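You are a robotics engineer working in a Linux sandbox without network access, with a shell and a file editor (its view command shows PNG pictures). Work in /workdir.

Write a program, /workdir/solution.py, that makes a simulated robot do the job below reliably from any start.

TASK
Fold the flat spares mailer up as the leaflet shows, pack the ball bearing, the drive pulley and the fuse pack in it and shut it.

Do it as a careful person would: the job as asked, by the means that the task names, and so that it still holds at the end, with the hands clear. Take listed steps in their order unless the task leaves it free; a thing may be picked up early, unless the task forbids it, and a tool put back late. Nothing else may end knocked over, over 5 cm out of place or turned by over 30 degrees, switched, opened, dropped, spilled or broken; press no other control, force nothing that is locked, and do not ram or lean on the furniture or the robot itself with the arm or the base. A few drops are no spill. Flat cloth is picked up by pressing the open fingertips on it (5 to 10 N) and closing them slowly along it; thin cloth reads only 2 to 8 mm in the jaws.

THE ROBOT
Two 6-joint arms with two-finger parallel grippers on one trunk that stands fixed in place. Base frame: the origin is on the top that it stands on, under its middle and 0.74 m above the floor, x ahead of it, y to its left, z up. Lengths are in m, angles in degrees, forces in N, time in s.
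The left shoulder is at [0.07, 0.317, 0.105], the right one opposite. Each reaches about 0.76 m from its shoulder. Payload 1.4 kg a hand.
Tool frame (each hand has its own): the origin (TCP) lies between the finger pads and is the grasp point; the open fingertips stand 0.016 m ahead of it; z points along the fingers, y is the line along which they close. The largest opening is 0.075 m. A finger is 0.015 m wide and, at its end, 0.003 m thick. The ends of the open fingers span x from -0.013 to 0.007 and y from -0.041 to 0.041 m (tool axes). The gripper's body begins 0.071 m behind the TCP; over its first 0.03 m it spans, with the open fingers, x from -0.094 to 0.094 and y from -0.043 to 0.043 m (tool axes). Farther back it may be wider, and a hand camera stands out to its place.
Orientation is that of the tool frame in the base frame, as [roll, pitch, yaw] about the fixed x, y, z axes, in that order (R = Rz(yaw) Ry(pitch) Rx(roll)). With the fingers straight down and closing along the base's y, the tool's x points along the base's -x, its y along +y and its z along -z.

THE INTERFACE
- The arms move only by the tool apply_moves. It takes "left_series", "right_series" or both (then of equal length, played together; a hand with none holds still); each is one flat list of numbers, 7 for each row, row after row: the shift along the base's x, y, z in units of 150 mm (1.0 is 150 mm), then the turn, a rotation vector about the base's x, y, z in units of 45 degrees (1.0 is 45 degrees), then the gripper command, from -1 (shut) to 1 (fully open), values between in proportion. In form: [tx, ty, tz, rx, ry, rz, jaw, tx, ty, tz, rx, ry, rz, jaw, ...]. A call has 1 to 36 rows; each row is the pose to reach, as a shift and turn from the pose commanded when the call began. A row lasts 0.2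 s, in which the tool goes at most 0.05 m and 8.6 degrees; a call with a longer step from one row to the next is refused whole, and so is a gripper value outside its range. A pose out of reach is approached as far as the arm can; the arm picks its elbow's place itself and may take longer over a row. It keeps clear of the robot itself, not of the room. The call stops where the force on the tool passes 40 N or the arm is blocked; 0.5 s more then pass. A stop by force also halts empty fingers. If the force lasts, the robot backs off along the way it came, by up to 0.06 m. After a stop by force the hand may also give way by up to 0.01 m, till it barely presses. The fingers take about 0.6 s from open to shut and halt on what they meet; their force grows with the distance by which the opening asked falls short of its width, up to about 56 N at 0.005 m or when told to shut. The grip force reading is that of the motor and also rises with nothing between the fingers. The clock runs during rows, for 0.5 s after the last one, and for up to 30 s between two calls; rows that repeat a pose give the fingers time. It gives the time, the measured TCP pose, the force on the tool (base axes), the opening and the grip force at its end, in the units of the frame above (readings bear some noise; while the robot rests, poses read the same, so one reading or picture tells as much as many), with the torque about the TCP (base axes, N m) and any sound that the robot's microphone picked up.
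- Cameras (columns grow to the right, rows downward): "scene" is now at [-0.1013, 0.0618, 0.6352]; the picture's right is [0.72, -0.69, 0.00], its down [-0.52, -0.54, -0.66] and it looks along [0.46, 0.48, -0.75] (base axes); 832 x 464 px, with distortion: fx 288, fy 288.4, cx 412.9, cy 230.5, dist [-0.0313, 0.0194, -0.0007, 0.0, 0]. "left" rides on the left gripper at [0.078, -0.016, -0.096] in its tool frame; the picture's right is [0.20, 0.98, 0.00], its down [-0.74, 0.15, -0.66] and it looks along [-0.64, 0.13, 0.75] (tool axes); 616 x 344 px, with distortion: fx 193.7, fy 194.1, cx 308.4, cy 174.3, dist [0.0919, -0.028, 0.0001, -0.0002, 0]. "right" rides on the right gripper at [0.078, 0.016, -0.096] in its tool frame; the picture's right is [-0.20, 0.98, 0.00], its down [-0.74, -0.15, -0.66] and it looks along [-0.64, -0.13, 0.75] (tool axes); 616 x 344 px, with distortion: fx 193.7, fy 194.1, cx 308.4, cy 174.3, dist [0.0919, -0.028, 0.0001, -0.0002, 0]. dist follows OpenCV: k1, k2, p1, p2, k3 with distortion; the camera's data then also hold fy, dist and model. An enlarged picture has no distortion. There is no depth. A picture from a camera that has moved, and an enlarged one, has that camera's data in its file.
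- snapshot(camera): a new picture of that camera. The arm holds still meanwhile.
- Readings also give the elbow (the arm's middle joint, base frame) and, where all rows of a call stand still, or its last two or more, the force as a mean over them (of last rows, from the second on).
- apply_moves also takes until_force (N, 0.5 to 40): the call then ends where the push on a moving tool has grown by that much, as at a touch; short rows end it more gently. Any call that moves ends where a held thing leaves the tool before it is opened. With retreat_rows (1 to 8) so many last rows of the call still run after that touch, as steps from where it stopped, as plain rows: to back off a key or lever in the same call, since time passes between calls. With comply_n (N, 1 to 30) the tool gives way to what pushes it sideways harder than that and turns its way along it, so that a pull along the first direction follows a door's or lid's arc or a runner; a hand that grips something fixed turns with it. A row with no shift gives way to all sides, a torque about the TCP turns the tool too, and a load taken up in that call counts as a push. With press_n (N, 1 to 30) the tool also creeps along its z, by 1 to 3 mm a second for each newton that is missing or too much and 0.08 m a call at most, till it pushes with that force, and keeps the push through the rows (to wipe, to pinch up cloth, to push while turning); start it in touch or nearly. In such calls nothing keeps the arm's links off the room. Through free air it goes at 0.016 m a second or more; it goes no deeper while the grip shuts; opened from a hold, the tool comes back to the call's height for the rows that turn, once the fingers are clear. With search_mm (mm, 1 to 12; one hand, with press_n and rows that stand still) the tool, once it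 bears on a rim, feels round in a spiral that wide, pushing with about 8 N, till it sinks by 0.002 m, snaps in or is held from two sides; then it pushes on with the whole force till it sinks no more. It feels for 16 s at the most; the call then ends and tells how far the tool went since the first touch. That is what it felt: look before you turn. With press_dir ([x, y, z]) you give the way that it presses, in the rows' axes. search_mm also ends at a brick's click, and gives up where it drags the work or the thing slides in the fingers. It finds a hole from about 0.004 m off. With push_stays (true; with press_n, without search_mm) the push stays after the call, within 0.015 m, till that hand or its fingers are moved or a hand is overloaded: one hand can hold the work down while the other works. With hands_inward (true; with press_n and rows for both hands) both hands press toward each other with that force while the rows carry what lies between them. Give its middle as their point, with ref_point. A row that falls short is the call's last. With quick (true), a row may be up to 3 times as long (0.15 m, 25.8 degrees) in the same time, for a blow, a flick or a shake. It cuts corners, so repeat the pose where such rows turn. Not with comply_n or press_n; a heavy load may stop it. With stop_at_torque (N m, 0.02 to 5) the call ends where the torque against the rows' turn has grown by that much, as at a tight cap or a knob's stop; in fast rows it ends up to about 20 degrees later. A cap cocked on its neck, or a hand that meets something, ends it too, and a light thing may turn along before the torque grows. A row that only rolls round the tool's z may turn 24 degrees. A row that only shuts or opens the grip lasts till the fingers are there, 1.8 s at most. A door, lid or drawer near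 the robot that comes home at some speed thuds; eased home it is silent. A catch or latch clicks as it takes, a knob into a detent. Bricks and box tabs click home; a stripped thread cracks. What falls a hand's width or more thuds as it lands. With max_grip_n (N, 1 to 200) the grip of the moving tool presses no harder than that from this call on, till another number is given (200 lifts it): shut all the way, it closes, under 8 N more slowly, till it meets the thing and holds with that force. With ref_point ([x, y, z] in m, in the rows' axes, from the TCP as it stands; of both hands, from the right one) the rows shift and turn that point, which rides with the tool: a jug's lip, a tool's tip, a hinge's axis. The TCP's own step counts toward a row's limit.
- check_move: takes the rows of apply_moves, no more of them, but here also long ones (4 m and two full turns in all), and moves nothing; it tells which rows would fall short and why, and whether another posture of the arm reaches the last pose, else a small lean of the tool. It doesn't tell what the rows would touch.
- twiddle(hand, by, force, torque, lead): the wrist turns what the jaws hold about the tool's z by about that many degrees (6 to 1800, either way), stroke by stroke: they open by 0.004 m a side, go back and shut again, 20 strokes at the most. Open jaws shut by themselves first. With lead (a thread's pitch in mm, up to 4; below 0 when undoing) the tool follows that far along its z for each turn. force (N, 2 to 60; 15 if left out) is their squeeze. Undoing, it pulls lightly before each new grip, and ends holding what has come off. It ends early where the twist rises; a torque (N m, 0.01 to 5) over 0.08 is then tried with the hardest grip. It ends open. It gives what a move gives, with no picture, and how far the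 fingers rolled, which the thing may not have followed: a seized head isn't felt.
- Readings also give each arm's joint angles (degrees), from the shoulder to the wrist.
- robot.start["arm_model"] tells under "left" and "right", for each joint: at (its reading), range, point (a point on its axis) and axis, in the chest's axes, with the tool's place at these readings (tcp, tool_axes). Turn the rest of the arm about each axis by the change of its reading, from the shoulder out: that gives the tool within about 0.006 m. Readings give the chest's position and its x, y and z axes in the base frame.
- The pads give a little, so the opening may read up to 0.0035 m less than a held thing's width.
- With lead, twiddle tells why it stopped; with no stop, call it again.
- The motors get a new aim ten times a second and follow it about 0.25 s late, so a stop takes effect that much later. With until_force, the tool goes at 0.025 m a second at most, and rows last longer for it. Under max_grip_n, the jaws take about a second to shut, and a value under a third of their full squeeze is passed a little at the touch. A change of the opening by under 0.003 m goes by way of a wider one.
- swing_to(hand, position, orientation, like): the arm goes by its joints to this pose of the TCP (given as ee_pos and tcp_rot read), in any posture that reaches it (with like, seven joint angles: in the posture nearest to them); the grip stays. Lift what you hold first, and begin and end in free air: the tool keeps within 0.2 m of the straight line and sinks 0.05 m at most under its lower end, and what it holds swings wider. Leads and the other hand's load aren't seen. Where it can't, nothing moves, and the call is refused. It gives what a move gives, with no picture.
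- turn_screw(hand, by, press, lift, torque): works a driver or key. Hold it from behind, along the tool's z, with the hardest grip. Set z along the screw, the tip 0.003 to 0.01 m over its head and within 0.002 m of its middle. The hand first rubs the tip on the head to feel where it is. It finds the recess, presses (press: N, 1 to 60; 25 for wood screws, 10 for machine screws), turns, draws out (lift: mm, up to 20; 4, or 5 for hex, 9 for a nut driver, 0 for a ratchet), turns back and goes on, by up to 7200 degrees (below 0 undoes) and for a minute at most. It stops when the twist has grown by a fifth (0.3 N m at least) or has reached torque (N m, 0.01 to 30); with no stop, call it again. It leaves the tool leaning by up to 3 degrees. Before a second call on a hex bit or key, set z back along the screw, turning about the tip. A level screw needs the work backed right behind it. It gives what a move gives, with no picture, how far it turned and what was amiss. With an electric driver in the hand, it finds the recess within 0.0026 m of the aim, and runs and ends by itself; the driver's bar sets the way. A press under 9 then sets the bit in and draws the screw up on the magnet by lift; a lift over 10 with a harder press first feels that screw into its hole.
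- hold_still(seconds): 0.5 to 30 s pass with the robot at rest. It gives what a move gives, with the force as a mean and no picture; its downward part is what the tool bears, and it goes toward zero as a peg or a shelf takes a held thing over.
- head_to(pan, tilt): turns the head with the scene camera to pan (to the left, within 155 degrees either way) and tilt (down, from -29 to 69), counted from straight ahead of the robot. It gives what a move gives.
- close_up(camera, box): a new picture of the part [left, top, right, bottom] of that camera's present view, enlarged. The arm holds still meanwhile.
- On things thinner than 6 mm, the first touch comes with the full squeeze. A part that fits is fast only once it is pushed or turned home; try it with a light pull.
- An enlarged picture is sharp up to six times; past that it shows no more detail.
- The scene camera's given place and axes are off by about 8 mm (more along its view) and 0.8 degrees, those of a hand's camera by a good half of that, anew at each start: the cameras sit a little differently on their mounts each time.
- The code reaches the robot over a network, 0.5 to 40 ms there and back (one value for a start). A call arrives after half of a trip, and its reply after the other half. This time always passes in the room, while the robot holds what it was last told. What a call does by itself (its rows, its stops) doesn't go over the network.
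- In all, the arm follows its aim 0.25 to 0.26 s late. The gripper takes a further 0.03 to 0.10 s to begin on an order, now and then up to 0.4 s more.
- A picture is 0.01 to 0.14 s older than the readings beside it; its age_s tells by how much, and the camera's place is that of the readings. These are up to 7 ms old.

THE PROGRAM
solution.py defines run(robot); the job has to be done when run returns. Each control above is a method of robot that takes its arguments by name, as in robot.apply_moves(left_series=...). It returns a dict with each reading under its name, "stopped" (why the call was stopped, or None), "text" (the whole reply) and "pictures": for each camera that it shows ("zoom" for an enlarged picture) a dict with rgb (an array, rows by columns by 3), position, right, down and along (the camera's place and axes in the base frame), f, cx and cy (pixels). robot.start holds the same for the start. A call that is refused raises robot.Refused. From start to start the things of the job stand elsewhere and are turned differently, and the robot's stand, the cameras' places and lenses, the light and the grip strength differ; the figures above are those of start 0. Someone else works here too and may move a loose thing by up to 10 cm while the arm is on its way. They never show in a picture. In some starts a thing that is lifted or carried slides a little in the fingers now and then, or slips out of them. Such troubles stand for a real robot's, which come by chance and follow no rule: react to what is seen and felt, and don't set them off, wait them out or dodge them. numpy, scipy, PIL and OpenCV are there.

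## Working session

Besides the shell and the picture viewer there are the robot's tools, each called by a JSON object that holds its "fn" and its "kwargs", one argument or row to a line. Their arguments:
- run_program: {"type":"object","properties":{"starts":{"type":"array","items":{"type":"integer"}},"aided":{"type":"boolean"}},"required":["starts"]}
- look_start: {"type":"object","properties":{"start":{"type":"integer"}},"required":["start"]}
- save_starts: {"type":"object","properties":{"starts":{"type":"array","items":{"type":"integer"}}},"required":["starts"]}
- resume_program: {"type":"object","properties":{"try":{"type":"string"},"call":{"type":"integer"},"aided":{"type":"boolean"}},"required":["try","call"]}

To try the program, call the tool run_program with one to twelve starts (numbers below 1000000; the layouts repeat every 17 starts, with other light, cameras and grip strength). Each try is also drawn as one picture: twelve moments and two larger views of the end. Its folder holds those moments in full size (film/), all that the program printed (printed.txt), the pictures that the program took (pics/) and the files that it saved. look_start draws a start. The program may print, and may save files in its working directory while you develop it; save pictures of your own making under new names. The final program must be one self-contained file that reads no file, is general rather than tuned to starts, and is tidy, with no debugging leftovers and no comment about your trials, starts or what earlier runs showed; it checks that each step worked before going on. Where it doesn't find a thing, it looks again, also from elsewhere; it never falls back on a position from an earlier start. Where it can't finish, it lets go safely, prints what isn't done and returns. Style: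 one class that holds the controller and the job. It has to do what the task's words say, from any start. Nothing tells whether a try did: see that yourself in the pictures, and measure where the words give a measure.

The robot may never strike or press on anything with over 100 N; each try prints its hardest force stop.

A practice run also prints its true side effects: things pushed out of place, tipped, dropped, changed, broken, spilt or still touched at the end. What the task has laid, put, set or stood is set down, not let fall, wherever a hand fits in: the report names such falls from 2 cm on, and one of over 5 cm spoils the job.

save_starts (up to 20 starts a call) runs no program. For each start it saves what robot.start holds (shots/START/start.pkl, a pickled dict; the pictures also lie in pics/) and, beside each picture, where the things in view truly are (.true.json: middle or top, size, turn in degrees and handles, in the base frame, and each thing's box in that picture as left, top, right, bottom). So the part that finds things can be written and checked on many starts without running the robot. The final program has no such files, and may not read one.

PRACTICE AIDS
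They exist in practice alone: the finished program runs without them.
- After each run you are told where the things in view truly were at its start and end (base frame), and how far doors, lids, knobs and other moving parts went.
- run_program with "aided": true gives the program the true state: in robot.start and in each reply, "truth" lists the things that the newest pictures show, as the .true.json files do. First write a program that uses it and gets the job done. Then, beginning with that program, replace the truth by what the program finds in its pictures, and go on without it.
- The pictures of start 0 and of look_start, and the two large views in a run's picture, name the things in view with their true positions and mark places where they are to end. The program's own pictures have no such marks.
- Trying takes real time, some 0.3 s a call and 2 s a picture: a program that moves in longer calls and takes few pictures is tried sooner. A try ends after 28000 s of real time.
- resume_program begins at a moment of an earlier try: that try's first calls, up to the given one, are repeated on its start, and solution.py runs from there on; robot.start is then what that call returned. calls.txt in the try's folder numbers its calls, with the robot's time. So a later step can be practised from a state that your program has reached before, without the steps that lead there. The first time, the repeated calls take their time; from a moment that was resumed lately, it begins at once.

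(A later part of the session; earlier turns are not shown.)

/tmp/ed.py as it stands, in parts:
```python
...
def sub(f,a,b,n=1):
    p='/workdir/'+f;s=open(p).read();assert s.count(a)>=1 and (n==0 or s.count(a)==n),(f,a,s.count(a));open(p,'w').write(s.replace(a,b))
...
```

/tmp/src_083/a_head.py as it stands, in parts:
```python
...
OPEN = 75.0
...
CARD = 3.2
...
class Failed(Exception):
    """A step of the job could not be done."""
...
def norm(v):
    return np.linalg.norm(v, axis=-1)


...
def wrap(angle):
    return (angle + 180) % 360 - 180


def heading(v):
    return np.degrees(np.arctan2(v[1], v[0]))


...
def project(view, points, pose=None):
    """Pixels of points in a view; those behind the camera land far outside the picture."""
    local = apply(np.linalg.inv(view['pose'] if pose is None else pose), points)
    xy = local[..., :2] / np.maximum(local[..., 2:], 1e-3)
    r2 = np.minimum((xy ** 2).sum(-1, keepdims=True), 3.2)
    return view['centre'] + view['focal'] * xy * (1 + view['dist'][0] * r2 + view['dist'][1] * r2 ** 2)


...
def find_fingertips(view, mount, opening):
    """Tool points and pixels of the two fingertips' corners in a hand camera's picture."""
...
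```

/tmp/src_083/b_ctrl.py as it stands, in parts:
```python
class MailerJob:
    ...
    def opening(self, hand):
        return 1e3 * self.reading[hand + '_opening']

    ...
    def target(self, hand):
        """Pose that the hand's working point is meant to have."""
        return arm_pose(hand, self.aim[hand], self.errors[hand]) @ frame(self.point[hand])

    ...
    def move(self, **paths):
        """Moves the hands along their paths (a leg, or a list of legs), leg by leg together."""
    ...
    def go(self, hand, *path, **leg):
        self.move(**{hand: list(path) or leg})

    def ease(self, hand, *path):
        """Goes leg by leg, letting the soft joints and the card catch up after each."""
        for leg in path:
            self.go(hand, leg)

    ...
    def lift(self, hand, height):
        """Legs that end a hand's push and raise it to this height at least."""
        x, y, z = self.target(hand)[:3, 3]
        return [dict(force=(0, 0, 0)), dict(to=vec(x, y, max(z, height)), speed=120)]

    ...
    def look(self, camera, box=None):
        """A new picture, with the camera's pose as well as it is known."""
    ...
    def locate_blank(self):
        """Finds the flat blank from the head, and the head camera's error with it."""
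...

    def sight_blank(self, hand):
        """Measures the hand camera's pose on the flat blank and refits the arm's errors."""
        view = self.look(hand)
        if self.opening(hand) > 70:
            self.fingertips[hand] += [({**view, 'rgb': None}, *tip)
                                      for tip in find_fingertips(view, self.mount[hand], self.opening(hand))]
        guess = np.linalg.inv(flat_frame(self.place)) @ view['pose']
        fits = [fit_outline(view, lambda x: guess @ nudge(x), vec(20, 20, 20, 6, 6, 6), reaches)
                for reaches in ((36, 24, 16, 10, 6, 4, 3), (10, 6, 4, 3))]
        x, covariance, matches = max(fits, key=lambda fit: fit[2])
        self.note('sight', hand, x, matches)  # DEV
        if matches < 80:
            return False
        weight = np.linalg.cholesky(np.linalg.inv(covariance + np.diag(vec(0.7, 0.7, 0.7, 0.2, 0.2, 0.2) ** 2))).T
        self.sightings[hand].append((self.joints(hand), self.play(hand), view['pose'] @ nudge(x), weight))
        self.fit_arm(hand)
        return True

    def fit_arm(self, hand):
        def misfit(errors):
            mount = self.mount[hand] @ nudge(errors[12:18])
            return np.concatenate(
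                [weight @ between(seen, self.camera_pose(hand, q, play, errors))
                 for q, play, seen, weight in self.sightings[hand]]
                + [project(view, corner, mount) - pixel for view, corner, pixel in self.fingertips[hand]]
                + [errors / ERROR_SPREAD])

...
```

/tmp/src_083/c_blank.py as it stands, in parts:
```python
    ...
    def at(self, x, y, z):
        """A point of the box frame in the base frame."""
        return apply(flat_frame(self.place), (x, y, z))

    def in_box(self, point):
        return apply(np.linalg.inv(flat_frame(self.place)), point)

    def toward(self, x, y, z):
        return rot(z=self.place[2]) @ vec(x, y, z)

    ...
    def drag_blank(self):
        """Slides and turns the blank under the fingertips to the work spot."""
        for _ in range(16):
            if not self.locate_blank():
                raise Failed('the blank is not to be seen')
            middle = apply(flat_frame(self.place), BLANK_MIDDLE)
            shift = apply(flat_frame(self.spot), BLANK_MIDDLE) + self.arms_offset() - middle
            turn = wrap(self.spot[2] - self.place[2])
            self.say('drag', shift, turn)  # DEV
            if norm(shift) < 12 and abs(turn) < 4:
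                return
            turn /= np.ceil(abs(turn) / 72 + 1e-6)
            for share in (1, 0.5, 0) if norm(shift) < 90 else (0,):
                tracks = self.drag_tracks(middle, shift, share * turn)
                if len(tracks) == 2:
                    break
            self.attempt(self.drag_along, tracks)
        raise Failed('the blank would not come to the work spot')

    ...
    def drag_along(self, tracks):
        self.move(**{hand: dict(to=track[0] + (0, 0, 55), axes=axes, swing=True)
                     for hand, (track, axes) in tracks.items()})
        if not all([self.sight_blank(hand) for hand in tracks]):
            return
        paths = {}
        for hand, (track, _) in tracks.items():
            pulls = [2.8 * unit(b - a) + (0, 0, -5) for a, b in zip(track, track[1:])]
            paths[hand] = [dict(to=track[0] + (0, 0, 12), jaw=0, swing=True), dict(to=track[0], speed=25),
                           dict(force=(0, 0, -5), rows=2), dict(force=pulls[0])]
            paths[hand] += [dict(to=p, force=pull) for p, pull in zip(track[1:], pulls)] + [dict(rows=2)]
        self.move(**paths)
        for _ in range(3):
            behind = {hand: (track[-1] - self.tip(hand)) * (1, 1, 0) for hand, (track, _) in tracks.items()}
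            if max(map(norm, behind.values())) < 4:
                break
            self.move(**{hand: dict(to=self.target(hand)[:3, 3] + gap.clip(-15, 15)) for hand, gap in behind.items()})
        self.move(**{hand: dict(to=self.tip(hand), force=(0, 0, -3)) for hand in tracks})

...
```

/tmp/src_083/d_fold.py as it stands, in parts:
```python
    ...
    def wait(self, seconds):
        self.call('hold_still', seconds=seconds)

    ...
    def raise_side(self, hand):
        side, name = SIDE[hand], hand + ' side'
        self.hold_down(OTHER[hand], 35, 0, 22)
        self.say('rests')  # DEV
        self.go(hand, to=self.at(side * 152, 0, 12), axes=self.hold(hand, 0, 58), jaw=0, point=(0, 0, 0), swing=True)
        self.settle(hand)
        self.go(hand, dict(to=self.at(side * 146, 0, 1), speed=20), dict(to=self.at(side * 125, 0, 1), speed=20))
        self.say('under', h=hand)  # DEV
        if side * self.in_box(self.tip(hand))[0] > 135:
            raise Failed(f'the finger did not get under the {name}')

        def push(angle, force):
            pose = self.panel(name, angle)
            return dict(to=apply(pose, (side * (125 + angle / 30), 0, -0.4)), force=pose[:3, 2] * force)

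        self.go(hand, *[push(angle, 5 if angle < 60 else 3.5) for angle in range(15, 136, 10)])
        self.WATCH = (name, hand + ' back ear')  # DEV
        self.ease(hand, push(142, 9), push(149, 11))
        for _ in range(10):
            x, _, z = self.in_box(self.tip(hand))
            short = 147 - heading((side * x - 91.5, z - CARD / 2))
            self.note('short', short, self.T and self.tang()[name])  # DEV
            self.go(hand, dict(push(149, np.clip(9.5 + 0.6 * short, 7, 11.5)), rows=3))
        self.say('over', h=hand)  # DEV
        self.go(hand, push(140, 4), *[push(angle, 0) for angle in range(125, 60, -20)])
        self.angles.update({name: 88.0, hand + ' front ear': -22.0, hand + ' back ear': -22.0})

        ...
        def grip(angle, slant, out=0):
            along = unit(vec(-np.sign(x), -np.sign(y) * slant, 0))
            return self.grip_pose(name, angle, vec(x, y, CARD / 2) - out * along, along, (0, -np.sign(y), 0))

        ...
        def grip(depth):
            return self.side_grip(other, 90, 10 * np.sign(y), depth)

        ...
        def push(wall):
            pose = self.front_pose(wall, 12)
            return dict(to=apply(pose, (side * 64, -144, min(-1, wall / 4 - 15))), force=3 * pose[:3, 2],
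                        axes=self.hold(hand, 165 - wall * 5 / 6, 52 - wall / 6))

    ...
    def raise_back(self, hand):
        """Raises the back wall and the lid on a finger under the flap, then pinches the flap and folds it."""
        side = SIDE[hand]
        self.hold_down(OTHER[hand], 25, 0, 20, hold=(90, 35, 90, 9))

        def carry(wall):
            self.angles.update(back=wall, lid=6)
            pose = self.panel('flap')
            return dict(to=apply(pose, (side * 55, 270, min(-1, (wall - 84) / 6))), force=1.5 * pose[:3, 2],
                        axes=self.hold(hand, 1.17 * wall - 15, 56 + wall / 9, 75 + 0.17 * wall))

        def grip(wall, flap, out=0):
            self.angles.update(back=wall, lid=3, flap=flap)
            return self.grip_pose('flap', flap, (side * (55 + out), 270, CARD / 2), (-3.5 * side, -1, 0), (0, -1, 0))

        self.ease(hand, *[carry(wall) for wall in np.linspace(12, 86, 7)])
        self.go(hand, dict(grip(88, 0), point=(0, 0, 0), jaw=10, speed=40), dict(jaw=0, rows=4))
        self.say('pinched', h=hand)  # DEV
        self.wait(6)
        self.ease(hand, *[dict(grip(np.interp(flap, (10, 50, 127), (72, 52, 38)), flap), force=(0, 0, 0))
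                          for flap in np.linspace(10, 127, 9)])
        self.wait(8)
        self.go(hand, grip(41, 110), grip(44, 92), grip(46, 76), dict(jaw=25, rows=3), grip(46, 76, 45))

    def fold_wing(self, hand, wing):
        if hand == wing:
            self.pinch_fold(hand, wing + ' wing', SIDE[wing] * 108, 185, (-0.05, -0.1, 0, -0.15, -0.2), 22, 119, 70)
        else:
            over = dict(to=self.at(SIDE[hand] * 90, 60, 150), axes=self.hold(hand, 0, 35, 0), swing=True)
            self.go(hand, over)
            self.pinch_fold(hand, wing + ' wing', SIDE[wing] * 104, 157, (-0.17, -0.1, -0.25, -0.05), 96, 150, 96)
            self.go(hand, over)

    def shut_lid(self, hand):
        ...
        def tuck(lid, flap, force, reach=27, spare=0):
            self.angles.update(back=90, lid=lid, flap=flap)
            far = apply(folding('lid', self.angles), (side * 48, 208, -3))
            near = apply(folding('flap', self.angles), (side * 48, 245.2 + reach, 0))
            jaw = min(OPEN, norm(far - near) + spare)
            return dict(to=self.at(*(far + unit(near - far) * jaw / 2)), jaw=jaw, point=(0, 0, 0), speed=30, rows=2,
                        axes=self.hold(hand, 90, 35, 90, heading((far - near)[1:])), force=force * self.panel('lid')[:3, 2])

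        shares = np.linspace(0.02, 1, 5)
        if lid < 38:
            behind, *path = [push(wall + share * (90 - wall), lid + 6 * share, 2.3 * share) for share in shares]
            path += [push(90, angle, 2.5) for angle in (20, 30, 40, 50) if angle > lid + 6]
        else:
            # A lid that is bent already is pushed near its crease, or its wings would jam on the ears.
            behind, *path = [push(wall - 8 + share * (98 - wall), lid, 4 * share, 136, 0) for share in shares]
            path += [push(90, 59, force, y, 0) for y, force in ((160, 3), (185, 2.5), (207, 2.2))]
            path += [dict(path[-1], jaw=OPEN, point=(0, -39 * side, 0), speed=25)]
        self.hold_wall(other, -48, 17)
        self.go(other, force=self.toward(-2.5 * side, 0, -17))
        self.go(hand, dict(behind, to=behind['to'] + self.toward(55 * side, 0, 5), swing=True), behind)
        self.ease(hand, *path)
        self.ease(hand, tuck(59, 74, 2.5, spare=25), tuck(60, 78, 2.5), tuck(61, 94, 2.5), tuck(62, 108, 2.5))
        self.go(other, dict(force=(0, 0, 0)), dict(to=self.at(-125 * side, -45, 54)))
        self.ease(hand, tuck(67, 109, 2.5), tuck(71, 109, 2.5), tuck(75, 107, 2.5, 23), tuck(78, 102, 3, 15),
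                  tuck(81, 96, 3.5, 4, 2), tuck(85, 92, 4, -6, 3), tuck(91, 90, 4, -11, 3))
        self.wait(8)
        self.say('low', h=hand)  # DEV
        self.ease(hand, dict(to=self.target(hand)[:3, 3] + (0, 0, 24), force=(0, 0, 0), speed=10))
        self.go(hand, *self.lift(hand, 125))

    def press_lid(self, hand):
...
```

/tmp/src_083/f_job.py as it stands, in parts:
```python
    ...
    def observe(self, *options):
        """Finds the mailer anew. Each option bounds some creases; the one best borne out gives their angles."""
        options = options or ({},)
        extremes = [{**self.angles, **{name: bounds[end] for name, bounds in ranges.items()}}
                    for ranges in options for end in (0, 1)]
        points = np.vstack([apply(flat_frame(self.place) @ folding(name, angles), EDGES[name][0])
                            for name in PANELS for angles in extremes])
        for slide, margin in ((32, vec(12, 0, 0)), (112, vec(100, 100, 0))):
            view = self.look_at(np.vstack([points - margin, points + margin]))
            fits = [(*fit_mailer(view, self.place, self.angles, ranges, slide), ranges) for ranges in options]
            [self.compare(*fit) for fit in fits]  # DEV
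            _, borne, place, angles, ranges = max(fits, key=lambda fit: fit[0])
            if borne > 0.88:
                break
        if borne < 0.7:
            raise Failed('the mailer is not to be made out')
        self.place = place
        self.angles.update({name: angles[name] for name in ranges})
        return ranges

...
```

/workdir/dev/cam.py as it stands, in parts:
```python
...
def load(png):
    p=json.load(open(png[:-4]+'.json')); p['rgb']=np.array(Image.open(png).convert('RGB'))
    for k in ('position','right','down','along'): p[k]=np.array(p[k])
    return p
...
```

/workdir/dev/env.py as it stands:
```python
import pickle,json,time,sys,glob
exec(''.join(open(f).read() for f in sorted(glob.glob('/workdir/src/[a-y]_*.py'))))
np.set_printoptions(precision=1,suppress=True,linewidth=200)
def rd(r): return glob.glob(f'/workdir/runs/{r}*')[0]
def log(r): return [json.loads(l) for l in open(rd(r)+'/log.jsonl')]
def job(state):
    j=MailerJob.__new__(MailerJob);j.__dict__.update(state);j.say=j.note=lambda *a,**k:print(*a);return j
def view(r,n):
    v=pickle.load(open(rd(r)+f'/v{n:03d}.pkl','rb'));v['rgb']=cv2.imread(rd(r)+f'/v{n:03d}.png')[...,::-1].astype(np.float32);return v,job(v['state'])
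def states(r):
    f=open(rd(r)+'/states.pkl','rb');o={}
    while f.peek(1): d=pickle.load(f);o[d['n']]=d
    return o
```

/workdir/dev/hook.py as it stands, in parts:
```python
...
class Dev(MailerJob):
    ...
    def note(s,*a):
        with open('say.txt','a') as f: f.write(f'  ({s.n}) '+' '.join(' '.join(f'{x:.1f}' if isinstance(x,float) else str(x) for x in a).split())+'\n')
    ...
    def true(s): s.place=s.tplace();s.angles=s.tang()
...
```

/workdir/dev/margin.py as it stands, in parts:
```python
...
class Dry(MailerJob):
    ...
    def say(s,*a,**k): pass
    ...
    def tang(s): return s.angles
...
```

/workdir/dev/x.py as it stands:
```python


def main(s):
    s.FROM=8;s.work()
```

```bash
cd /workdir; cat > /tmp/e.py <<'EOF'
exec(open('/workdir/dev/ed.py').read())
D='src/d_fold.py'
sub(D,'''        self.ease(hand, push(142, 9), push(149, 11))
        for _ in range(10):
            x, _, z = self.in_box(self.tip(hand))
            short = 147 - heading((side * x - 91.5, z - CARD / 2))
            self.note('short', short, self.T and self.tang()[name])  # DEV
            self.go(hand, dict(push(149, np.clip(9.5 + 0.6 * short, 7, 11.5)), rows=3))
''','''        self.ease(hand, push(142, 9), push(149, 11), dict(push(149, 11.5), rows=3), push(149, 9.8))
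        self.wait(9)
''')
sub(D,'''        self.go(hand, grip(41, 110), grip(44, 92), grip(46, 76), dict(jaw=25, rows=3), grip(46, 76, 45))
''','''        self.go(hand, grip(41, 110), grip(44, 92), grip(46, 76), dict(jaw=25, rows=3), grip(46, 76, 45))
        self.angles['lid'] = 0.0
''')
sub(D,'''        shares = np.linspace(0.02, 1, 5)
        if lid < 38:
            behind, *path = [push(wall + share * (90 - wall), lid + 6 * share, 2.3 * share) for share in shares]
''','''        shares = np.linspace(0, 1, 5)
        if lid < 38:
            behind, *path = [push(wall - 4 + share * (94 - wall), lid + 6 * share, 2.3 * share) for share in shares]
''')
sub(D,"self.toward(55 * side, 0, 5)","self.toward(55 * side, 0, 15)")
sub(D,'''        self.ease(hand, *path)
        self.ease(hand, tuck(59, 74, 2.5, spare=25), tuck(60, 78, 2.5), tuck(61, 94, 2.5), tuck(62, 108, 2.5))
        self.go(other, dict(force=(0, 0, 0)), dict(to=self.at(-125 * side, -45, 54)))
        self.ease(hand, tuck(67, 109, 2.5), tuck(71, 109, 2.5), tuck(75, 107, 2.5, 23), tuck(78, 102, 3, 15),
                  tuck(81, 96, 3.5, 4, 2), tuck(85, 92, 4, -6, 3), tuck(91, 90, 4, -11, 3))
        self.wait(8)
        self.say('low', h=hand)  # DEV
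        self.ease(hand, dict(to=self.target(hand)[:3, 3] + (0, 0, 24), force=(0, 0, 0), speed=10))
        self.go(hand, *self.lift(hand, 125))
''','''        self.ease(hand, *path, tuck(59, 74, 2.5, spare=25))
        wings_went_in = self.tip(hand)[2] < 106
        if wings_went_in:
            self.ease(hand, tuck(60, 78, 2.5), tuck(61, 94, 2.5), tuck(62, 108, 2.5))
            self.go(other, dict(force=(0, 0, 0)), dict(to=self.at(-125 * side, -45, 54)))
            self.ease(hand, tuck(67, 109, 2.5), tuck(71, 109, 2.5), tuck(75, 107, 2.5, 23), tuck(78, 102, 3, 15),
                      tuck(81, 96, 3.5, 4, 2), tuck(85, 92, 4, -6, 3), tuck(91, 90, 4, -11, 3))
            self.wait(8)
            self.say('low', h=hand)  # DEV
            self.ease(hand, dict(to=self.target(hand)[:3, 3] + (0, 0, 24), force=(0, 0, 0), speed=10))
        self.go(hand, dict(jaw=OPEN), *self.lift(hand, 175))
''')
B='src/b_ctrl.py'
sub(B,'''    def sight_blank(self, hand):
        """Measures the hand camera's pose on the flat blank and refits the arm's errors."""
        view = self.look(hand)
        if self.opening(hand) > 70:
            self.fingertips[hand] += [({**view, 'rgb': None}, *tip)
                                      for tip in find_fingertips(view, self.mount[hand], self.opening(hand))]
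''','''    def sight_fingers(self, hand):
        """Finds the open fingertips in the hand's camera: they are what stays dark while the hand shifts."""
        spot, views = self.target(hand)[:3, 3], []
        for shift in ((14, 0, 10), (0, 14, 10), (0, 0, 0)):
            self.go(hand, to=spot + shift, jaw=OPEN, rows=4)
            views.append(self.look(hand))
        view = dict(views[0], rgb=np.max([view['rgb'] for view in views], 0))
        tips = find_fingertips(view, self.mount[hand], self.opening(hand))
        self.note('tips', hand, [p - project(view, c, self.mount[hand]) for c, p in tips])  # DEV
        if len(tips) == 2:
            self.fingertips[hand] = [(dict(view, rgb=None), *tip) for tip in tips]

    def sight_blank(self, hand):
        """Measures the hand camera's pose on the flat blank and refits the arm's errors."""
        if not self.fingertips[hand]:
            self.sight_fingers(hand)
        view = self.look(hand)
''')
sub(B,"+ [project(view, corner, mount) - pixel for","+ [1.5 * (project(view, corner, mount) - pixel) for")
C='src/c_blank.py'
sub(C,'''        self.move(**{hand: dict(to=track[0] + (0, 0, 55), axes=axes, swing=True)
                     for hand, (track, axes) in tracks.items()})
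        if not all([self.sight_blank(hand) for hand in tracks]):
            return
''','''        expected = self.place
        for height in (55, 110):
            self.move(**{hand: dict(to=track[0] + (0, 0, height), axes=axes, swing=True)
                         for hand, (track, axes) in tracks.items()})
            if all([self.sight_blank(hand) for hand in tracks]):
                break
            if self.locate_blank() and norm(wrap(self.place - expected)) > 15:
                raise Failed('the blank has moved')
''')
sub(C,"range(16)","range(20)")
EOF
python3 /tmp/e.py; cat dev/all.py; python3 dev/margin.py dev/all.py 280,15,-90 290,30,-90 270,0,-90; grep -h "obs.*back=" runs/083*/say.txt | sed 's/.*\] //' | awk '{printf "%s | ", $0} NR%5==0 {print ""}' | head -14
```

```text
def main(s):
    s.fold_sides();s.fold_ears();s.fold_front();s.fold_back();s.fold_wings();s.shut()
280,15,-90 t=683 _ears.foldear:l6(j6) _ears.foldear:r7(j-6) front.slipund:r7(j3)
290,30,-90 t=684 _ears.foldear:l3(j6) _ears.foldear:r7(j-6)
270,0,-90 t=683 _ears.foldear:l6(j6) _ears.foldear:r6(j-6) front.slipund:r5(j3)
186 0.98 back=40-2 flap=74+2 | 191 0.97 back=37-2 lw=68-2 | 188 0.97 back=35-0 rw=69-2 | 174 0.97 back=34-2 lw=86+8 | 174 0.98 back=33-2 rw=86-2 | 
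-111 0.20 back=50+36 lid=21+71 flap=136-52 | -146 0.14 back=50-17 lid=21-11 flap=136-62 | -144 0.14 back=50-14 lid=21+2 flap=136-62 | -154 0.18 back=50-14 lid=21+6 flap=136-62 | -154 0.15 back=50-17 lid=21+20 flap=136-62 | 
-152 0.28 back=50-0 lid=21+32 flap=136-62 | -25 0.73 back=49+37 lid=21+75 flap=137-47 | -57 0.43 back=49-0 lid=21-15 flap=137-63 | -55 0.43 back=49+5 lid=21+0 flap=137-63 | -59 0.40 back=49-4 lid=21+7 flap=137-63 | 
-50 0.52 back=49+4 lid=21+25 flap=137-58 | -44 0.58 back=49+2 lid=21+40 flap=137-63 | -44 0.51 back=18+70 lid=50+45 flap=88+2 | -90 0.32 back=18+28 lid=50-39 flap=88-14 | -76 0.40 back=18+31 lid=50-25 flap=88-15 | 
-94 0.33 back=18+20 lid=50-20 flap=88-5 | -77 0.39 back=18+27 lid=50-24 flap=88-13 | -92 0.48 back=18+32 lid=50+6 flap=88-12 | 6 0.85 back=18+72 lid=50+44 flap=88+2 | -32 0.55 back=18+32 lid=50-42 flap=88-14 | 
-25 0.60 back=18+31 lid=50-27 flap=88-15 | -26 0.61 back=18+27 lid=50-24 flap=88-17 | -24 0.68 back=18+37 lid=50-3 flap=88-12 | -14 0.66 back=18+36 lid=50-2 flap=88-17 | -1 0.87 back=18+70 lid=50+44 flap=88+2 | 
-54 0.50 back=18+26 lid=50-41 flap=88-14 | -49 0.54 back=18+28 lid=50-25 flap=88-14 | -47 0.54 back=18+26 lid=50-25 flap=88-16 | -33 0.50 back=18+40 lid=50-19 flap=88-15 | -29 0.58 back=18+37 lid=50-4 flap=88-17 | 
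27 1.00 back=18+73 lid=50+42 flap=88-1 | 82 1.00 back=18+18 lid=50-27 flap=88-17 | 94 1.00 back=18+10 lid=50-16 flap=88-25 | 96 1.00 back=18+8 lid=50-13 flap=88-29 | 113 1.00 back=18+9 lid=50-10 flap=88+1 | 
38 0.86 back=18+26 lid=50+8 flap=88-14 | -83 0.42 back=19+71 lid=50+40 flap=88-0 | -128 0.28 back=19+30 lid=50-40 flap=88-14 | -127 0.28 back=19+30 lid=50-33 flap=88-14 | -127 0.27 back=19+23 lid=50-26 flap=88-14 | 
-132 0.31 back=19+18 lid=50-7 flap=88-14 | -126 0.33 back=19+37 lid=50-2 flap=88-14 | 22 0.75 back=19+64 lid=50+42 flap=88-4 | -32 0.51 back=19+39 lid=50-43 flap=88-19 | -25 0.61 back=19+17 lid=50-27 flap=88-14 | 
-37 0.57 back=19+21 lid=50-15 flap=88-14 | -39 0.50 back=19+23 lid=50+7 flap=88-14 | -24 0.66 back=19+29 lid=50+8 flap=88-15 | 27 0.68 back=20+69 lid=64+22 flap=88-3 | -36 0.52 back=20+31 lid=64-54 flap=88-14 | 
-34 0.52 back=20+25 lid=64-45 flap=88-14 | -22 0.56 back=20+17 lid=64-29 flap=88-13 | -46 0.49 back=20+32 lid=64-17 flap=88-14 | -27 0.60 back=20+34 lid=64-8 flap=88-19 | 40 0.82 back=20+71 lid=64+15 flap=88-2 | 
9 0.72 back=20+12 lid=64-61 flap=88-12 | 7 0.68 back=20+24 lid=64-39 flap=88-13 | -16 0.68 back=20+33 lid=64-30 flap=88-12 | 17 0.68 back=20+26 lid=64-20 flap=88-8 | 17 0.70 back=20+19 lid=64-4 flap=88-13 | 
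13 0.74 back=21+66 lid=71+10 flap=88+4 | -38 0.52 back=21+24 lid=71-72 flap=88-14 | -36 0.55 back=21+31 lid=71-49 flap=88-14 | -36 0.56 back=21+28 lid=71-48 flap=88-14 | -23 0.62 back=21+24 lid=71-26 flap=88-12 | 
```

```bash
cd /workdir; for d in runs/083_start{4,5,8,14,28}; do echo "== $d"; sed -n '/OK 5/,/OK 6/p' $d/say.txt | cut -c1-150; done
```

```text
== runs/083_start4
[315] OK 5 fold_back | 284,27,2,-93,0 bw=41 l=1 lf=74
[317] pinched -0.1 l:[-105.3 150. 83.2] F[-1 -1 2] o2 | 280,22,2,-92,0 bw=36 llw=21 l=5
[319] over l:[-68. 145.3 96.6] F[-6 -3 -1] o2 | 289,16,2,-92,0 bw=38 llw=116 l=6
obs322 [267.6 26.5 -92.2] err[ 0.3 0.4 -0. ] 195 0.99 back=37-2 lw=68-2
[324] pinched -0.1 r:[105. 158.5 79.8] F[2 -5 1] o2 | 285,33,4,-93,2 bw=36 llw=68 l=2 rbe=92 rlw=21
[326] over r:[70.5 151.5 92.] F[9 -5 -2] o2 | 292,40,3,-95,1 bw=34 l=4 rlw=115
obs329 [264.2 25.6 -93.1] err[ 0.6 -0. -0. ] 197 0.99 back=34-1 rw=68-1
[332] pinched -0.2 r:[-84.7 131.5 69.1] F[0 0 0] o2 | 284,23,5,-92,3 bw=33 lbe=92 llw=95 l=-0 rlw=68
[334] over r:[-71.1 136.4 59.] F[0 -1 4] o2 | 289,13,4,-87,2 llw=145 l=1
obs338 [269.2 31.9 -92.5] err[ 0.4 0.2 -0.1] 190 0.99 back=33-2 lw=86-2
[341] pinched -0.2 l:[86.5 134. 65.7] F[6 4 1] o3 | 290,33,6,-95,4 bw=32 llw=86 l=-1 rlw=95
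[343] over l:[70.8 138.2 56.7] F[1 0 4] o3 | 296,47,6,-99,3 l=1 rlw=145
obs347 [275.2 29.5 -94.7] err[ 0.4 0.1 -0. ] 190 0.97 back=32-3 rw=86-2
[347] OK 6 fold_wings | 294,29,2,-95,0 l=-1 rlw=86
== runs/083_start5
[333] OK 5 fold_back | 289,23,2,-92,0 bw=41 l=0 lf=74
[335] pinched -0.1 l:[-105.3 148.4 86.7] F[-2 0 3] o2 | 285,18,2,-92,0 bw=37 llw=21 l=6
[337] over l:[-67.1 143.7 99.7] F[-6 -3 0] o2 | 295,9,2,-91,0 llw=116 l=7
obs340 [284.9 26.8 -90.8] err[ 0.7 -0.2 0.1] 185 0.99 back=37-1 lw=68-1
[342] pinched -0.1 r:[106. 156.7 83.4] F[2 -6 2] o2 | 290,27,5,-92,3 bw=36 llw=68 l=4 rlw=22
[344] over r:[68. 149.3 94.5] F[6 -4 -1] o2 | 296,36,2,-94,0 bw=34 l=6 rlw=116
obs347 [280.4 24.9 -91.7] err[ 0.6 -0. 0. ] 184 1.00 back=35+1 rw=68-1
[350] pinched -0.2 r:[-84.6 128.4 70.1] F[-4 1 1] o2 | 289,18,6,-91,3 bw=33 llw=94 l=-0 rbe=92 rlw=68
[352] over r:[-70.9 134.6 61.8] F[-1 1 3] o2 | 302,6,3,-84,1 llw=144 l=1
obs356 [287.2 31.9 -91.3] err[ 0.5 -0.3 0.1] 184 0.99 back=33+0 lw=85-2
[356] recentre [-16.8 -6.5 1.3] | 296,26,2,-92,0 llw=85 l=-1
obs360 [269.6 22.4 -90.1] err[ 0.6 -0.4 -0.1] 187 0.99
[363] pinched -0.2 l:[85.3 129.7 64.6] F[5 2 2] o2 | 282,23,7,-94,3 bw=32 lbe=92 rlw=93
[365] over l:[71.1 134.8 58.4] F[1 0 3] o3 | 292,38,5,-100,2 l=1 rlw=143
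obs369 [282. 21.7 -92.9] err[ 0.6 -0.2 0.1] 189 0.97 back=32-1 rw=85-2
[369] OK 6 fold_wings | 290,16,2,-93,0 l=-1 rlw=85
== runs/083_start8
[374] OK 5 fold_back | 287,17,2,-93,0 bw=40 l=0 lf=74
[376] pinched -0.1 l:[-105. 152.8 82.6] F[0 -1 3] o2 | 283,13,2,-92,0 bw=38 llw=21 l=2
[378] over l:[-68.6 146.6 95.] F[-6 -3 1] o2 | 290,4,2,-91,0 bw=36 llw=116 l=6
obs381 [266.8 20.5 -90.6] err[ 0.4 -0.3 -0.1] 190 0.99 back=36-2 lw=68-2
[383] pinched -0.1 r:[104.3 160.7 78.] F[2 -3 0] o6 | 288,20,2,-91,0 bw=37 llw=68 l=0 rlw=11
[385] over r:[71.2 151.7 87.5] F[2 0 0] o2 | 288,33,9,-96,4 bw=34 rbe=93 rlw=114
obs388 [255.7 11. -89.6] err[ 0.6 -0.2 -0. ] 195 0.97 back=34-1 rw=65-1
[391] pinched -0.2 r:[-86.1 132.7 67.8] F[-4 2 1] o2 | 278,3,6,-88,3 bw=33 lbe=92 llw=95 rlw=65
[393] over r:[-70.3 137.4 59.4] F[-2 -1 3] o2 | 284,-7,5,-84,3 llw=145
obs397 [259.6 14.8 -88.3] err[ 0.3 0.1 -0.2] 189 1.00 back=33-2 lw=86-2
[400] pinched -0.2 l:[85. 133.5 64.] F[7 3 1] o2 | 281,12,8,-91,5 bw=32 llw=86 l=-1 rlw=94
[402] over l:[70.5 139.2 57.4] F[1 0 2] o2 | 291,29,8,-97,4 bw=33 l=1 rlw=144
obs406 [264.1 12.8 -90.7] err[ 0.4 -0.1 -0.2] 188 0.99 back=33-3 rw=85-2
[406] OK 6 fold_wings | 286,7,2,-91,0 l=-1 rlw=85
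== runs/083_start14
[318] OK 5 fold_back | 288,-10,2,-92,0 bw=40 l=1 lf=74
[320] pinched -0.1 l:[-102.6 151.2 83.5] F[-1 -3 2] o3 | 284,-15,2,-92,0 bw=38 llw=21 l=3
[322] over l:[-70.6 147.4 95.] F[-8 -5 -2] o3 | 291,-22,2,-91,0 llw=116 l=4
obs325 [280.9 -16.3 -91.6] err[ 0.4 0.2 -0. ] 191 0.97 back=37-2 lw=68-2
[327] pinched -0.1 r:[106.1 155.2 77.] F[1 -2 3] o2 | 285,-5,5,-92,3 bw=36 llw=68 rlw=22
[329] over r:[69.6 151.7 90.4] F[7 -4 -2] o2 | 293,0,2,-93,0 rlw=117
obs332 [280.2 -20.5 -91.5] err[0.4 0.1 0.1] 188 0.97 back=35-0 rw=69-2
[335] pinched -0.2 r:[-83.2 129.1 64.1] F[-2 1 -1] o2 | 291,-21,4,-89,1 bw=33 llw=94 l=-0 rbe=92 rlw=69
[337] over r:[-70. 134.3 58.7] F[-1 -1 4] o2 | 298,-28,3,-86,1 llw=144 l=1
obs341 [292.9 -19.2 -88.5] err[ 0.3 -0.2 0.1] 174 0.97 back=34-2 lw=86+8
[341] recentre [-19.2 16.6 -1.5] | 299,-12,2,-89,0 llw=86 l=-1
obs345 [276.1 -3.2 -89.5] err[ 0.2 -0. 0.1] 167 0.98
[348] pinched -0.2 l:[86.9 135.8 69.6] F[6 3 2] o3 | 282,5,6,-92,4 lbe=93 l=0 rlw=95
[350] over l:[71.3 139.2 60.4] F[1 -1 3] o3 | 287,18,6,-97,3 l=2 rlw=145
obs354 [276.5 -5.7 -91.5] err[ 0.2 -0. 0.1] 174 0.98 back=33-2 rw=86-2
[354] OK 6 fold_wings | 283,2,2,-92,0 l=-1 rlw=86
== runs/083_start28
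[317] OK 5 fold_back | 286,21,2,-91,0 bw=41 l=0 lf=74
[319] pinched -0.1 l:[-105.1 149.6 82.8] F[0 -2 3] o2 | 284,17,2,-91,0 bw=37 llw=21 l=4
[321] over l:[-68.9 143.9 96.4] F[-7 -4 -1] o2 | 291,10,2,-90,0 bw=38 llw=116
obs324 [283.7 27.2 -90.1] err[ 0.3 0.1 -0.1] 203 1.00 back=37-0 lw=68-1
[326] pinched -0.1 r:[105.3 156.1 83.2] F[2 -3 2] o2 | 289,26,2,-90,0 bw=36 llw=68 l=3 rlw=22
[328] over r:[70.5 148.6 92.5] F[10 -5 -2] o2 | 292,35,2,-92,0 rlw=116
obs331 [280.4 25.4 -90.6] err[ 0.3 -0.1 -0.1] 207 1.00 back=36+1 rw=68-1
[334] pinched -0.2 r:[-85.1 127.3 72.1] F[-5 1 1] o2 | 288,19,5,-90,2 bw=34 llw=94 l=-0 rlw=68
[336] over r:[-70. 133.7 64.9] F[-1 0 3] o2 | 300,10,2,-83,0 llw=144 l=1 rbe=92
obs340 [290.2 34.8 -88.9] err[ 0.2 -0.1 0.1] 194 0.99 back=34-0 lw=86-1
[340] recentre [-15.8 -15.7 -1.1] | 296,29,2,-89,0 llw=86 l=-1
obs344 [272.7 20.1 -89.9] err[ 0.2 -0. -0.1] 197 0.99
[347] pinched -0.2 l:[87.8 131.9 70.] F[4 2 2] o2 | 276,15,8,-92,5 bw=33 lbe=92 l=-0 rlw=95
[349] over l:[72.1 136.2 61.1] F[0 0 4] o2 | 286,32,7,-99,5 bw=34 l=2 rlw=144
obs353 [272.6 18.3 -91.8] err[ 0.2 -0.3 0. ] 194 0.99 back=33-1 rw=85-2
[353] OK 6 fold_wings | 278,12,2,-92,0 l=-1 rlw=85
```

```bash
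cd /workdir; for d in runs/083_start{4,8,9,15,16,18} runs/082*; do echo "== $d"; sed -n '/OK 7/,$p' $d/say.txt | grep "obs" | sed 's/\[.*\]//' | sort -k1,1 -k2,2nr | awk '{c[$1]++; if (c[$1]<=2) printf "%s %s %s %s| ", $1,$2,$3,$4} END {print ""}'; sed -n '1,/OK 7/p' $d/say.txt | grep obs | sed 's/\[.*\]//' | sort -k1,1 -k2,2nr | awk '{c[$1]++; if (c[$1]<=1) print $2"/"$3}' | sort -n | head -4 | tr '\n' ' '; echo; done; sed -n '/OK 7/,$p' runs/083_start4/say.txt | grep -v obs | cut -c1-700
```

```text
== runs/083_start4
obs449 137 0.99 back=87-2| obs449 66 0.71 back=87-30| obs460 139 0.98 back=87-2| obs460 57 0.69 back=87-33| 
132/1.00 153/1.00 157/1.00 159/1.00 
== runs/083_start8
obs561 134 0.98 back=87-2| obs561 66 0.74 back=87-37| obs571 130 0.98 back=87-2| obs571 52 0.69 back=87-40| 
155/1.00 158/1.00 160/1.00 160/1.00 
== runs/083_start9
obs477 133 0.99 back=88-2| obs477 54 0.69 back=88-44| obs488 111 0.99 back=87-2| obs488 65 0.72 back=87-38| 
129/0.97 162/1.00 163/1.00 167/1.00 
== runs/083_start15
obs472 136 0.98 back=87-2| obs472 67 0.72 back=87-14| obs482 128 0.98 back=87-2| obs482 62 0.72 back=87-39| 
135/1.00 164/1.00 165/1.00 167/1.00 
== runs/083_start16
obs471 125 0.98 back=89-2| obs471 71 0.74 back=89-42| obs480 136 0.99 back=87-2| obs480 61 0.71 back=87-46| 
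111/0.92 145/1.00 150/1.00 151/1.00 
== runs/083_start18
obs517 134 0.98 back=87-2| obs517 77 0.73 back=87-35| obs528 116 0.98 back=87-2| obs528 68 0.73 back=87-37| 
139/1.00 140/1.00 150/1.00 150/1.00 
== runs/082_start17

136/0.90 172/1.00 
[420] OK 7 pack | 281,22,2,-90,0
[431] 62,168.9,94.3 F-1,9,0 47/0/73/90/89 ;424 60,130.8,119.1 F0,7,1 64/2/73/90/89 ;425 58,89.9,132.9 F0,6,2 79/4/73/90/89 ;426 56,53.2,134.0 F-0,8,2 90/12/73/90/89 ;427 55,38.6,129.9 F1,3,-3 91/22/73/90/89 ;428 55,26.3,123.0 F1,3,-5 91/32/73/90/89 ;429 51,13.1,116.0 F4,-2,-2 90/42/73/90/89 ;430 47,3.0,108.5 F4,-2,-2 91/50/73/90/89 ;431 | 280,21,2,-91,0 bw=91 llw=88 l=50
[435] 51,-43.8,95.5 F-3,6,4 90/59/73/90/89 ;432 51,-39.3,93.5 F-5,2,5 90/62/74/90/89 ;433 50,-38.0,91.4 F-2,4,5 90/62/87/90/89 ;434 48,-34.7,89.2 F-2,3,4 90/62/102/90/89 ;435 | 279,21,2,-91,0 bw=90 l=62 lf=102
[443] 50,-41.7,75.2 F-4,3,4 91/71/95/90/89 ;437 49,-41.6,72.6 F-2,1,4 88/74/95/90/89 ;438 49,-40.9,62.8 F-0,-3,5 86/82/93/90/89 ;439 51,-39.6,61.2 F4,-4,-1 87/84/92/90/89 ;440 50,-39.7,61.3 F1,-4,-1 86/87/91/90/89 ;441 51,-40.1,58.7 F2,-6,-1 87/92/88/90/89 ;442 51,-42.0,52.4 F-1,-1,6 89/94/86/90/90 ;443 | 280,21,2,-91,0 l=94 lf=86 rlw=88 rs=90 wt=81
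[444] low r:[51.2 -42.7 52.5] F[0 -1 8] o42 | 280,21,2,-91,0 bw=87 l=95 lf=84
[445] 48,-39.7,78.6 F-2,-2,-5 87/95/84/90/90 ;445 | 280,21,2,-91,0
[455] -3,-54.0,53.9 F-0,0,3 87/95/84/90/90 ;454 -4,-54.1,53.2 F-0,1,8 87/95/84/90/90 ;455 | 280,21,2,-91,0 lbe=90 rbe=90
[456] pressed r:[-3.4 -54.5 53.] F[-1 1 9] o21 | 280,21,2,-91,0
[460] OK 8 shut | 280,21,2,-91,0
  parts b[-39.6 -17.7  12. ]t0 d[ 41.4 -13.4  12. ]t0 f[-0.3 30.9 12. ]t0
[460] end t= 1093.2 | 280,21,2,-91,0
```

```bash
cd /workdir; cat > /tmp/e.py <<'EOF'
exec(open('/workdir/dev/ed.py').read())
D='src/d_fold.py'
sub(D,"push(wall - 4 + share * (94 - wall)","push(wall - 3 + share * (93 - wall)")
sub(D,"96, 150, 96)","96, 156, 97)")
J='src/f_job.py'
sub(J,"_, borne, place, angles, ranges = max(","evidence, borne, place, angles, ranges = max(")
sub(J,"if borne > 0.88:","if borne > 0.88 and evidence > 70:")
sub(J,"if borne < 0.7:","if borne < 0.7 or evidence < 20:")
EOF
python3 /tmp/e.py; ls runs/083_start12 | grep -v "^v" ; ls shots | head -30; cat src/a_view.py | sed -n 1,20p; python3 - <<'EOF'
import cv2,numpy as np,glob
a=cv2.imread(glob.glob('/workdir/shots/12/pics/*scene.png')[0]);b=cv2.imread('/workdir/runs/083_start12/map.png');b=cv2.resize(b,(832,int(b.shape[0]*832/b.shape[1])))
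cv2.imwrite('/tmp/s.png',np.vstack([a,b]))
EOF
```

```text
calls.txt
film
film.png
log.jsonl
map.png
pics
printed.txt
say.txt
solution.py
states.pkl
0
1
10
11
12
13
14
15
16
2
3
4
5
6
7
8
9

def circle(radius, *heights):
    return np.array([rot(z=angle) @ (radius, 0, z) for z in heights for angle in range(0, 360, 15)])


MAST = vec(0, 0, 0), vec(-110, 0, 400)
# Where the hands come down to the bench while they fold, in the box frame.
ELBOW_ROOM = np.array([(x, y, 0) for x, y in ((290, -35), (290, 115), (-290, 115), (-290, -35), (-140, -60), (-140, -170),
                                              (150, -170), (150, -60))])
PART_HEIGHT = 18.0
# For each part: two sums of log red, green and blue that both pass 1 on its colour, the
# coloured shape, its width in the jaws, and its place and the hand's turn in the box.
PARTS = {'ball bearing': dict(tint=[(3.5, -7, 3.5), (2.8, -2.8, 0)], width=47, slot=(-39, -19, 0),
                              shape=circle(19.5, PART_HEIGHT)),
         'drive pulley': dict(tint=[(-1.9, 0, 1.9), (0, -3.6, 3.6)], width=44, slot=(39, -17, 0),
                              shape=circle(22, 0, PART_HEIGHT)),
         'fuse pack': dict(tint=[(-4, 4, 0), (0, 4, -4)], width=40, slot=(0, 31, 90),
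                           shape=np.vstack([circle(4, 2, PART_HEIGHT - 2) + (x, y, 0) for x in (-31, 31) for y in (-16, 16)]))}
```

View /tmp/s.png

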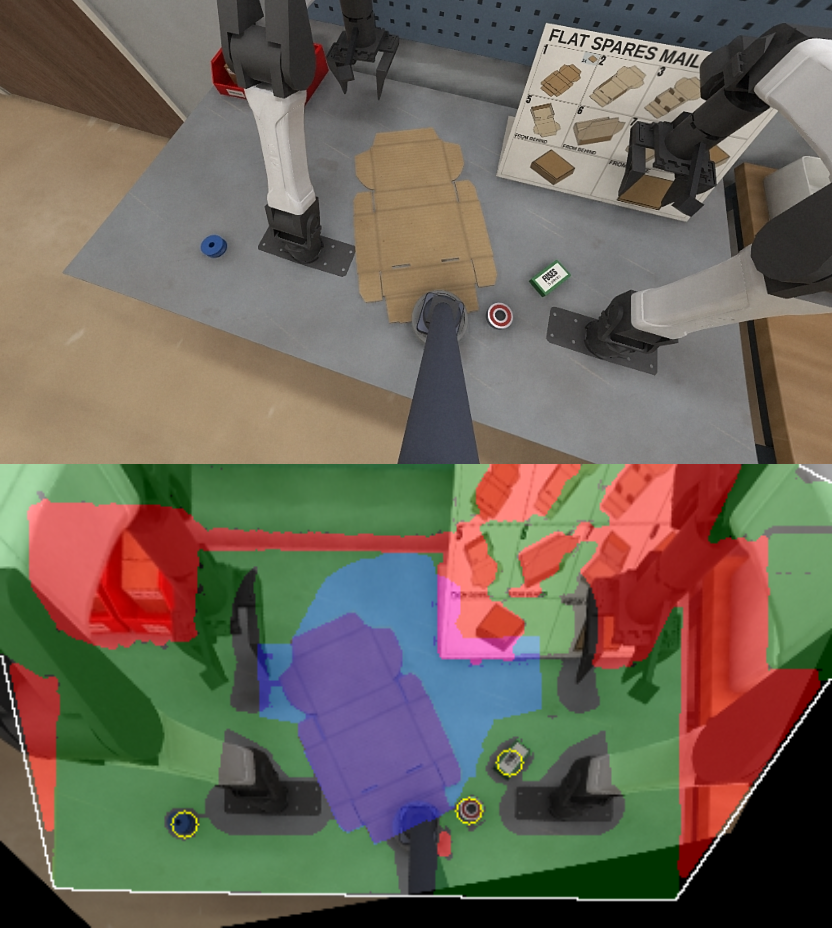

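```bash
cd /workdir; cat dev/clr.py; python3 dev/margin.py dev/all.py 275,100,-90 275,110,-95 265,100,-85 190,-100,-90 190,-60,-90 190,0,-90 210,-100,-100 220,-100,-90 2>&1 | tail -12; grep -h " spot" runs/083*/say.txt runs/078*/say.txt | cut -c1-40 | tr '\n' ' '; python3 - <<'EOF'
import json,glob
for f in glob.glob('/workdir/shots/12/pics/*scene*.true.json'):
    for t in json.load(open(f)):
        if 'mailer ' not in t['name']: print({k:v for k,v in t.items() if k not in('box',)})
EOF
```

```text
from scipy.spatial import cKDTree
def _grid(x,y,z,n=8):
    g=np.stack(np.meshgrid(*[np.linspace(a,b,max(2,int(abs(b-a)/n)+1)) for a,b in(x,y,z)]),-1).reshape(-1,3)
    return g[np.isin(g[:,0],x)|np.isin(g[:,1],y)|np.isin(g[:,2],z)]
_SPH=unit(np.random.RandomState(0).randn(150,3))
_FING=np.array([(x,y,-d) for d in np.arange(0,88,3.) for x in np.linspace(-4-min(d,75),6,int(min(d,75)/4)+3) for y in(0,2+.29*d)])
def cloud(j,h,q,jaw):
    e=j.errors[h];pv,sp,P=arm_chain(h,q+e[:6]);B=base_shift(h,e);cy=16*SIDE[h]
    c={'f+':_FING+(0,jaw/2,0),'f-':_FING*(1,-1,1)-(0,jaw/2,0),'body':np.vstack([_grid((-94,6),(-52,52),(-117,-87)),_grid((-80,-8),(-36,36),(-160,-117))]),
       'cam':np.vstack([_grid((64,94),(cy-14,cy+14),(-128,-96)),*[vec(78,cy,-122)*(1-t)+vec(-10,cy,-150)*t+8*_SPH[:12] for t in np.linspace(0,1,12)]])}
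    c={k:apply(B@P,v) for k,v in c.items()}
    c['arm']=apply(B,np.vstack([pv[4]+35*_SPH,pv[4]+60*sp[4]+36*_SPH,pv[3]+42*_SPH,*[pv[3]+(pv[2]-pv[3])*t+38*_SPH[:50] for t in np.linspace(0,1,8)]]))
    c['own']=apply(B,np.vstack([*[pv[1]+(pv[2]-pv[1])*t+45*_SPH[:80] for t in np.linspace(0,1,8)],*[pv[0]-(0,0,z)+45*_SPH for z in(0,30,60)]]))
    return c
def _fill(p):
    p=np.array(p,np.float32);g=np.stack(np.meshgrid(*[np.arange(a,b,4.) for a,b in zip(p.min(0),p.max(0))]),-1).reshape(-1,2)
    g=np.vstack([g[[cv2.pointPolygonTest(p,tuple(map(float,x)),False)>=0 for x in g]],along_polygon(p,3)[0]]);return np.c_[g,np.full(len(g),1.6)]
_PAN={k:_fill(p) for k,p in PANELS.items() if k!='base'}
def clearance(j,rows,lim=18):
    worst={};TP={k:cKDTree(np.vstack([apply(flat_frame(j.place)@folding(k,{**j.angles,**a}),p) for a in getattr(j,'SWEEP',[{}])])) for k,p in _PAN.items()}
    def put(k,d):
        if d<worst.get(k,lim): worst[k]=round(float(d))
    for row in rows:
        c={h:cloud(j,h,*row[h]) for h in HANDS}
        for a,A in c['left'].items():
            t=cKDTree(A)
            for b,Bb in c['right'].items(): put(f'L{a}-R{b}',t.query(Bb,distance_upper_bound=lim)[0].min())
        for h in HANDS:
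            t=cKDTree(c[h]['own'])
            for a in('body','cam','arm','f+','f-'):
                if a[0]!='f': put(f'{h[0]}{a}-bench',c[h][a][:,2].min()+8)
                if a!='arm': put(f'{h[0]}{a}-own',t.query(c[h][a],distance_upper_bound=lim)[0].min())
                for k,tp in TP.items():
                    d=tp.query(c[h][a],distance_upper_bound=8)[0].min()
                    if d<(3 if a[0]=='f' else 8): put(f'{h[0]}{a[0]}:'+''.join(w[0] for w in k.split()) if ' ' in k else f'{h[0]}{a[0]}:{k}',d)
                put(f'{h[0]}{a}-mast',norm(c[h][a][:,:2]).min()-40)
    return worst
def gaps(j,h,q,jaw,parts=('body','cam','arm')):
    c=cloud(j,h,q,jaw);o={}
    for k,p in _PAN.items():
        t=cKDTree(apply(flat_frame(j.place)@folding(k,j.angles),p))
        for a in parts: o[a[:3]+':'+(''.join(w[0] for w in k.split()) if ' ' in k else k)]=t.query(c[a])[0].min()-1.6
    o['bench']=min(c[a][:,2].min() for a in parts)-3.2
    return o
  File "<string>", line 1650, in fold_wings
  File "<string>", line 1555, in insist
  File "/workdir/dev/margin.py", line 28, in attempt
    def attempt(s,f,*a): f(*a);s.rest();return True
                         ~^^^^
  File "<string>", line 1650, in <lambda>
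  File "<string>", line 1425, in fold_wing
  File "<string>", line 1293, in pinch_fold
  File "<string>", line 695, in go
  File "<string>", line 680, in move
  File "<string>", line 644, in leg
Failed: the right hand cannot reach [430.  23.  82.]
[25] spot [277.5 30. -88.3] | 160,82,2,- [26] spot [280. 15. -90.] | 223,242,2,95 [225] FAILED the blank would not come to [25] spot [280. 15. -90.] | 269,290,2,70 [26] spot [280. 15. -90.] | 257,215,2,20 [25] spot [280. 15. -90.] | 208,143,2,60 [25] spot [280. 15. -90.] | 145,-132,2,9 [25] spot [280. 15. -90.] | 251,-16,2,10 [198] FAILED the blank would not come to [25] spot [280. 15. -90.] | 339,46,2,49, [26] spot [280. 15. -90.] | 258,89,2,-12 [27] spot [280. 15. -90.] | 223,298,2,98 [27] spot [280. 15. -90.] | 293,279,2,10 [26] spot [280. 15. -90.] | 214,222,2,77 [26] spot [280. 15. -90.] | 200,208,2,95 [25] spot [280. 15. -90.] | 145,-132,2,9 [25] spot [280. 15. -90.] | 254,200,2,94 [25] spot [280. 15. -90.] | 251,-16,2,10 [160] FAILED the blank would not come to [25] spot [280. 15. -90.] | 229,-296,2,1 [26] spot [280. 15. -90.] | 305,336,2,90 [28] spot [280. 15. -90.] | 318,157,2,17 [25] spot [280. 15. -90.] | 339,46,2,49, Traceback (most recent call last):
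  File "<stdin>", line 4, in <module>
TypeError: string indices must be integers, not 'str'
```

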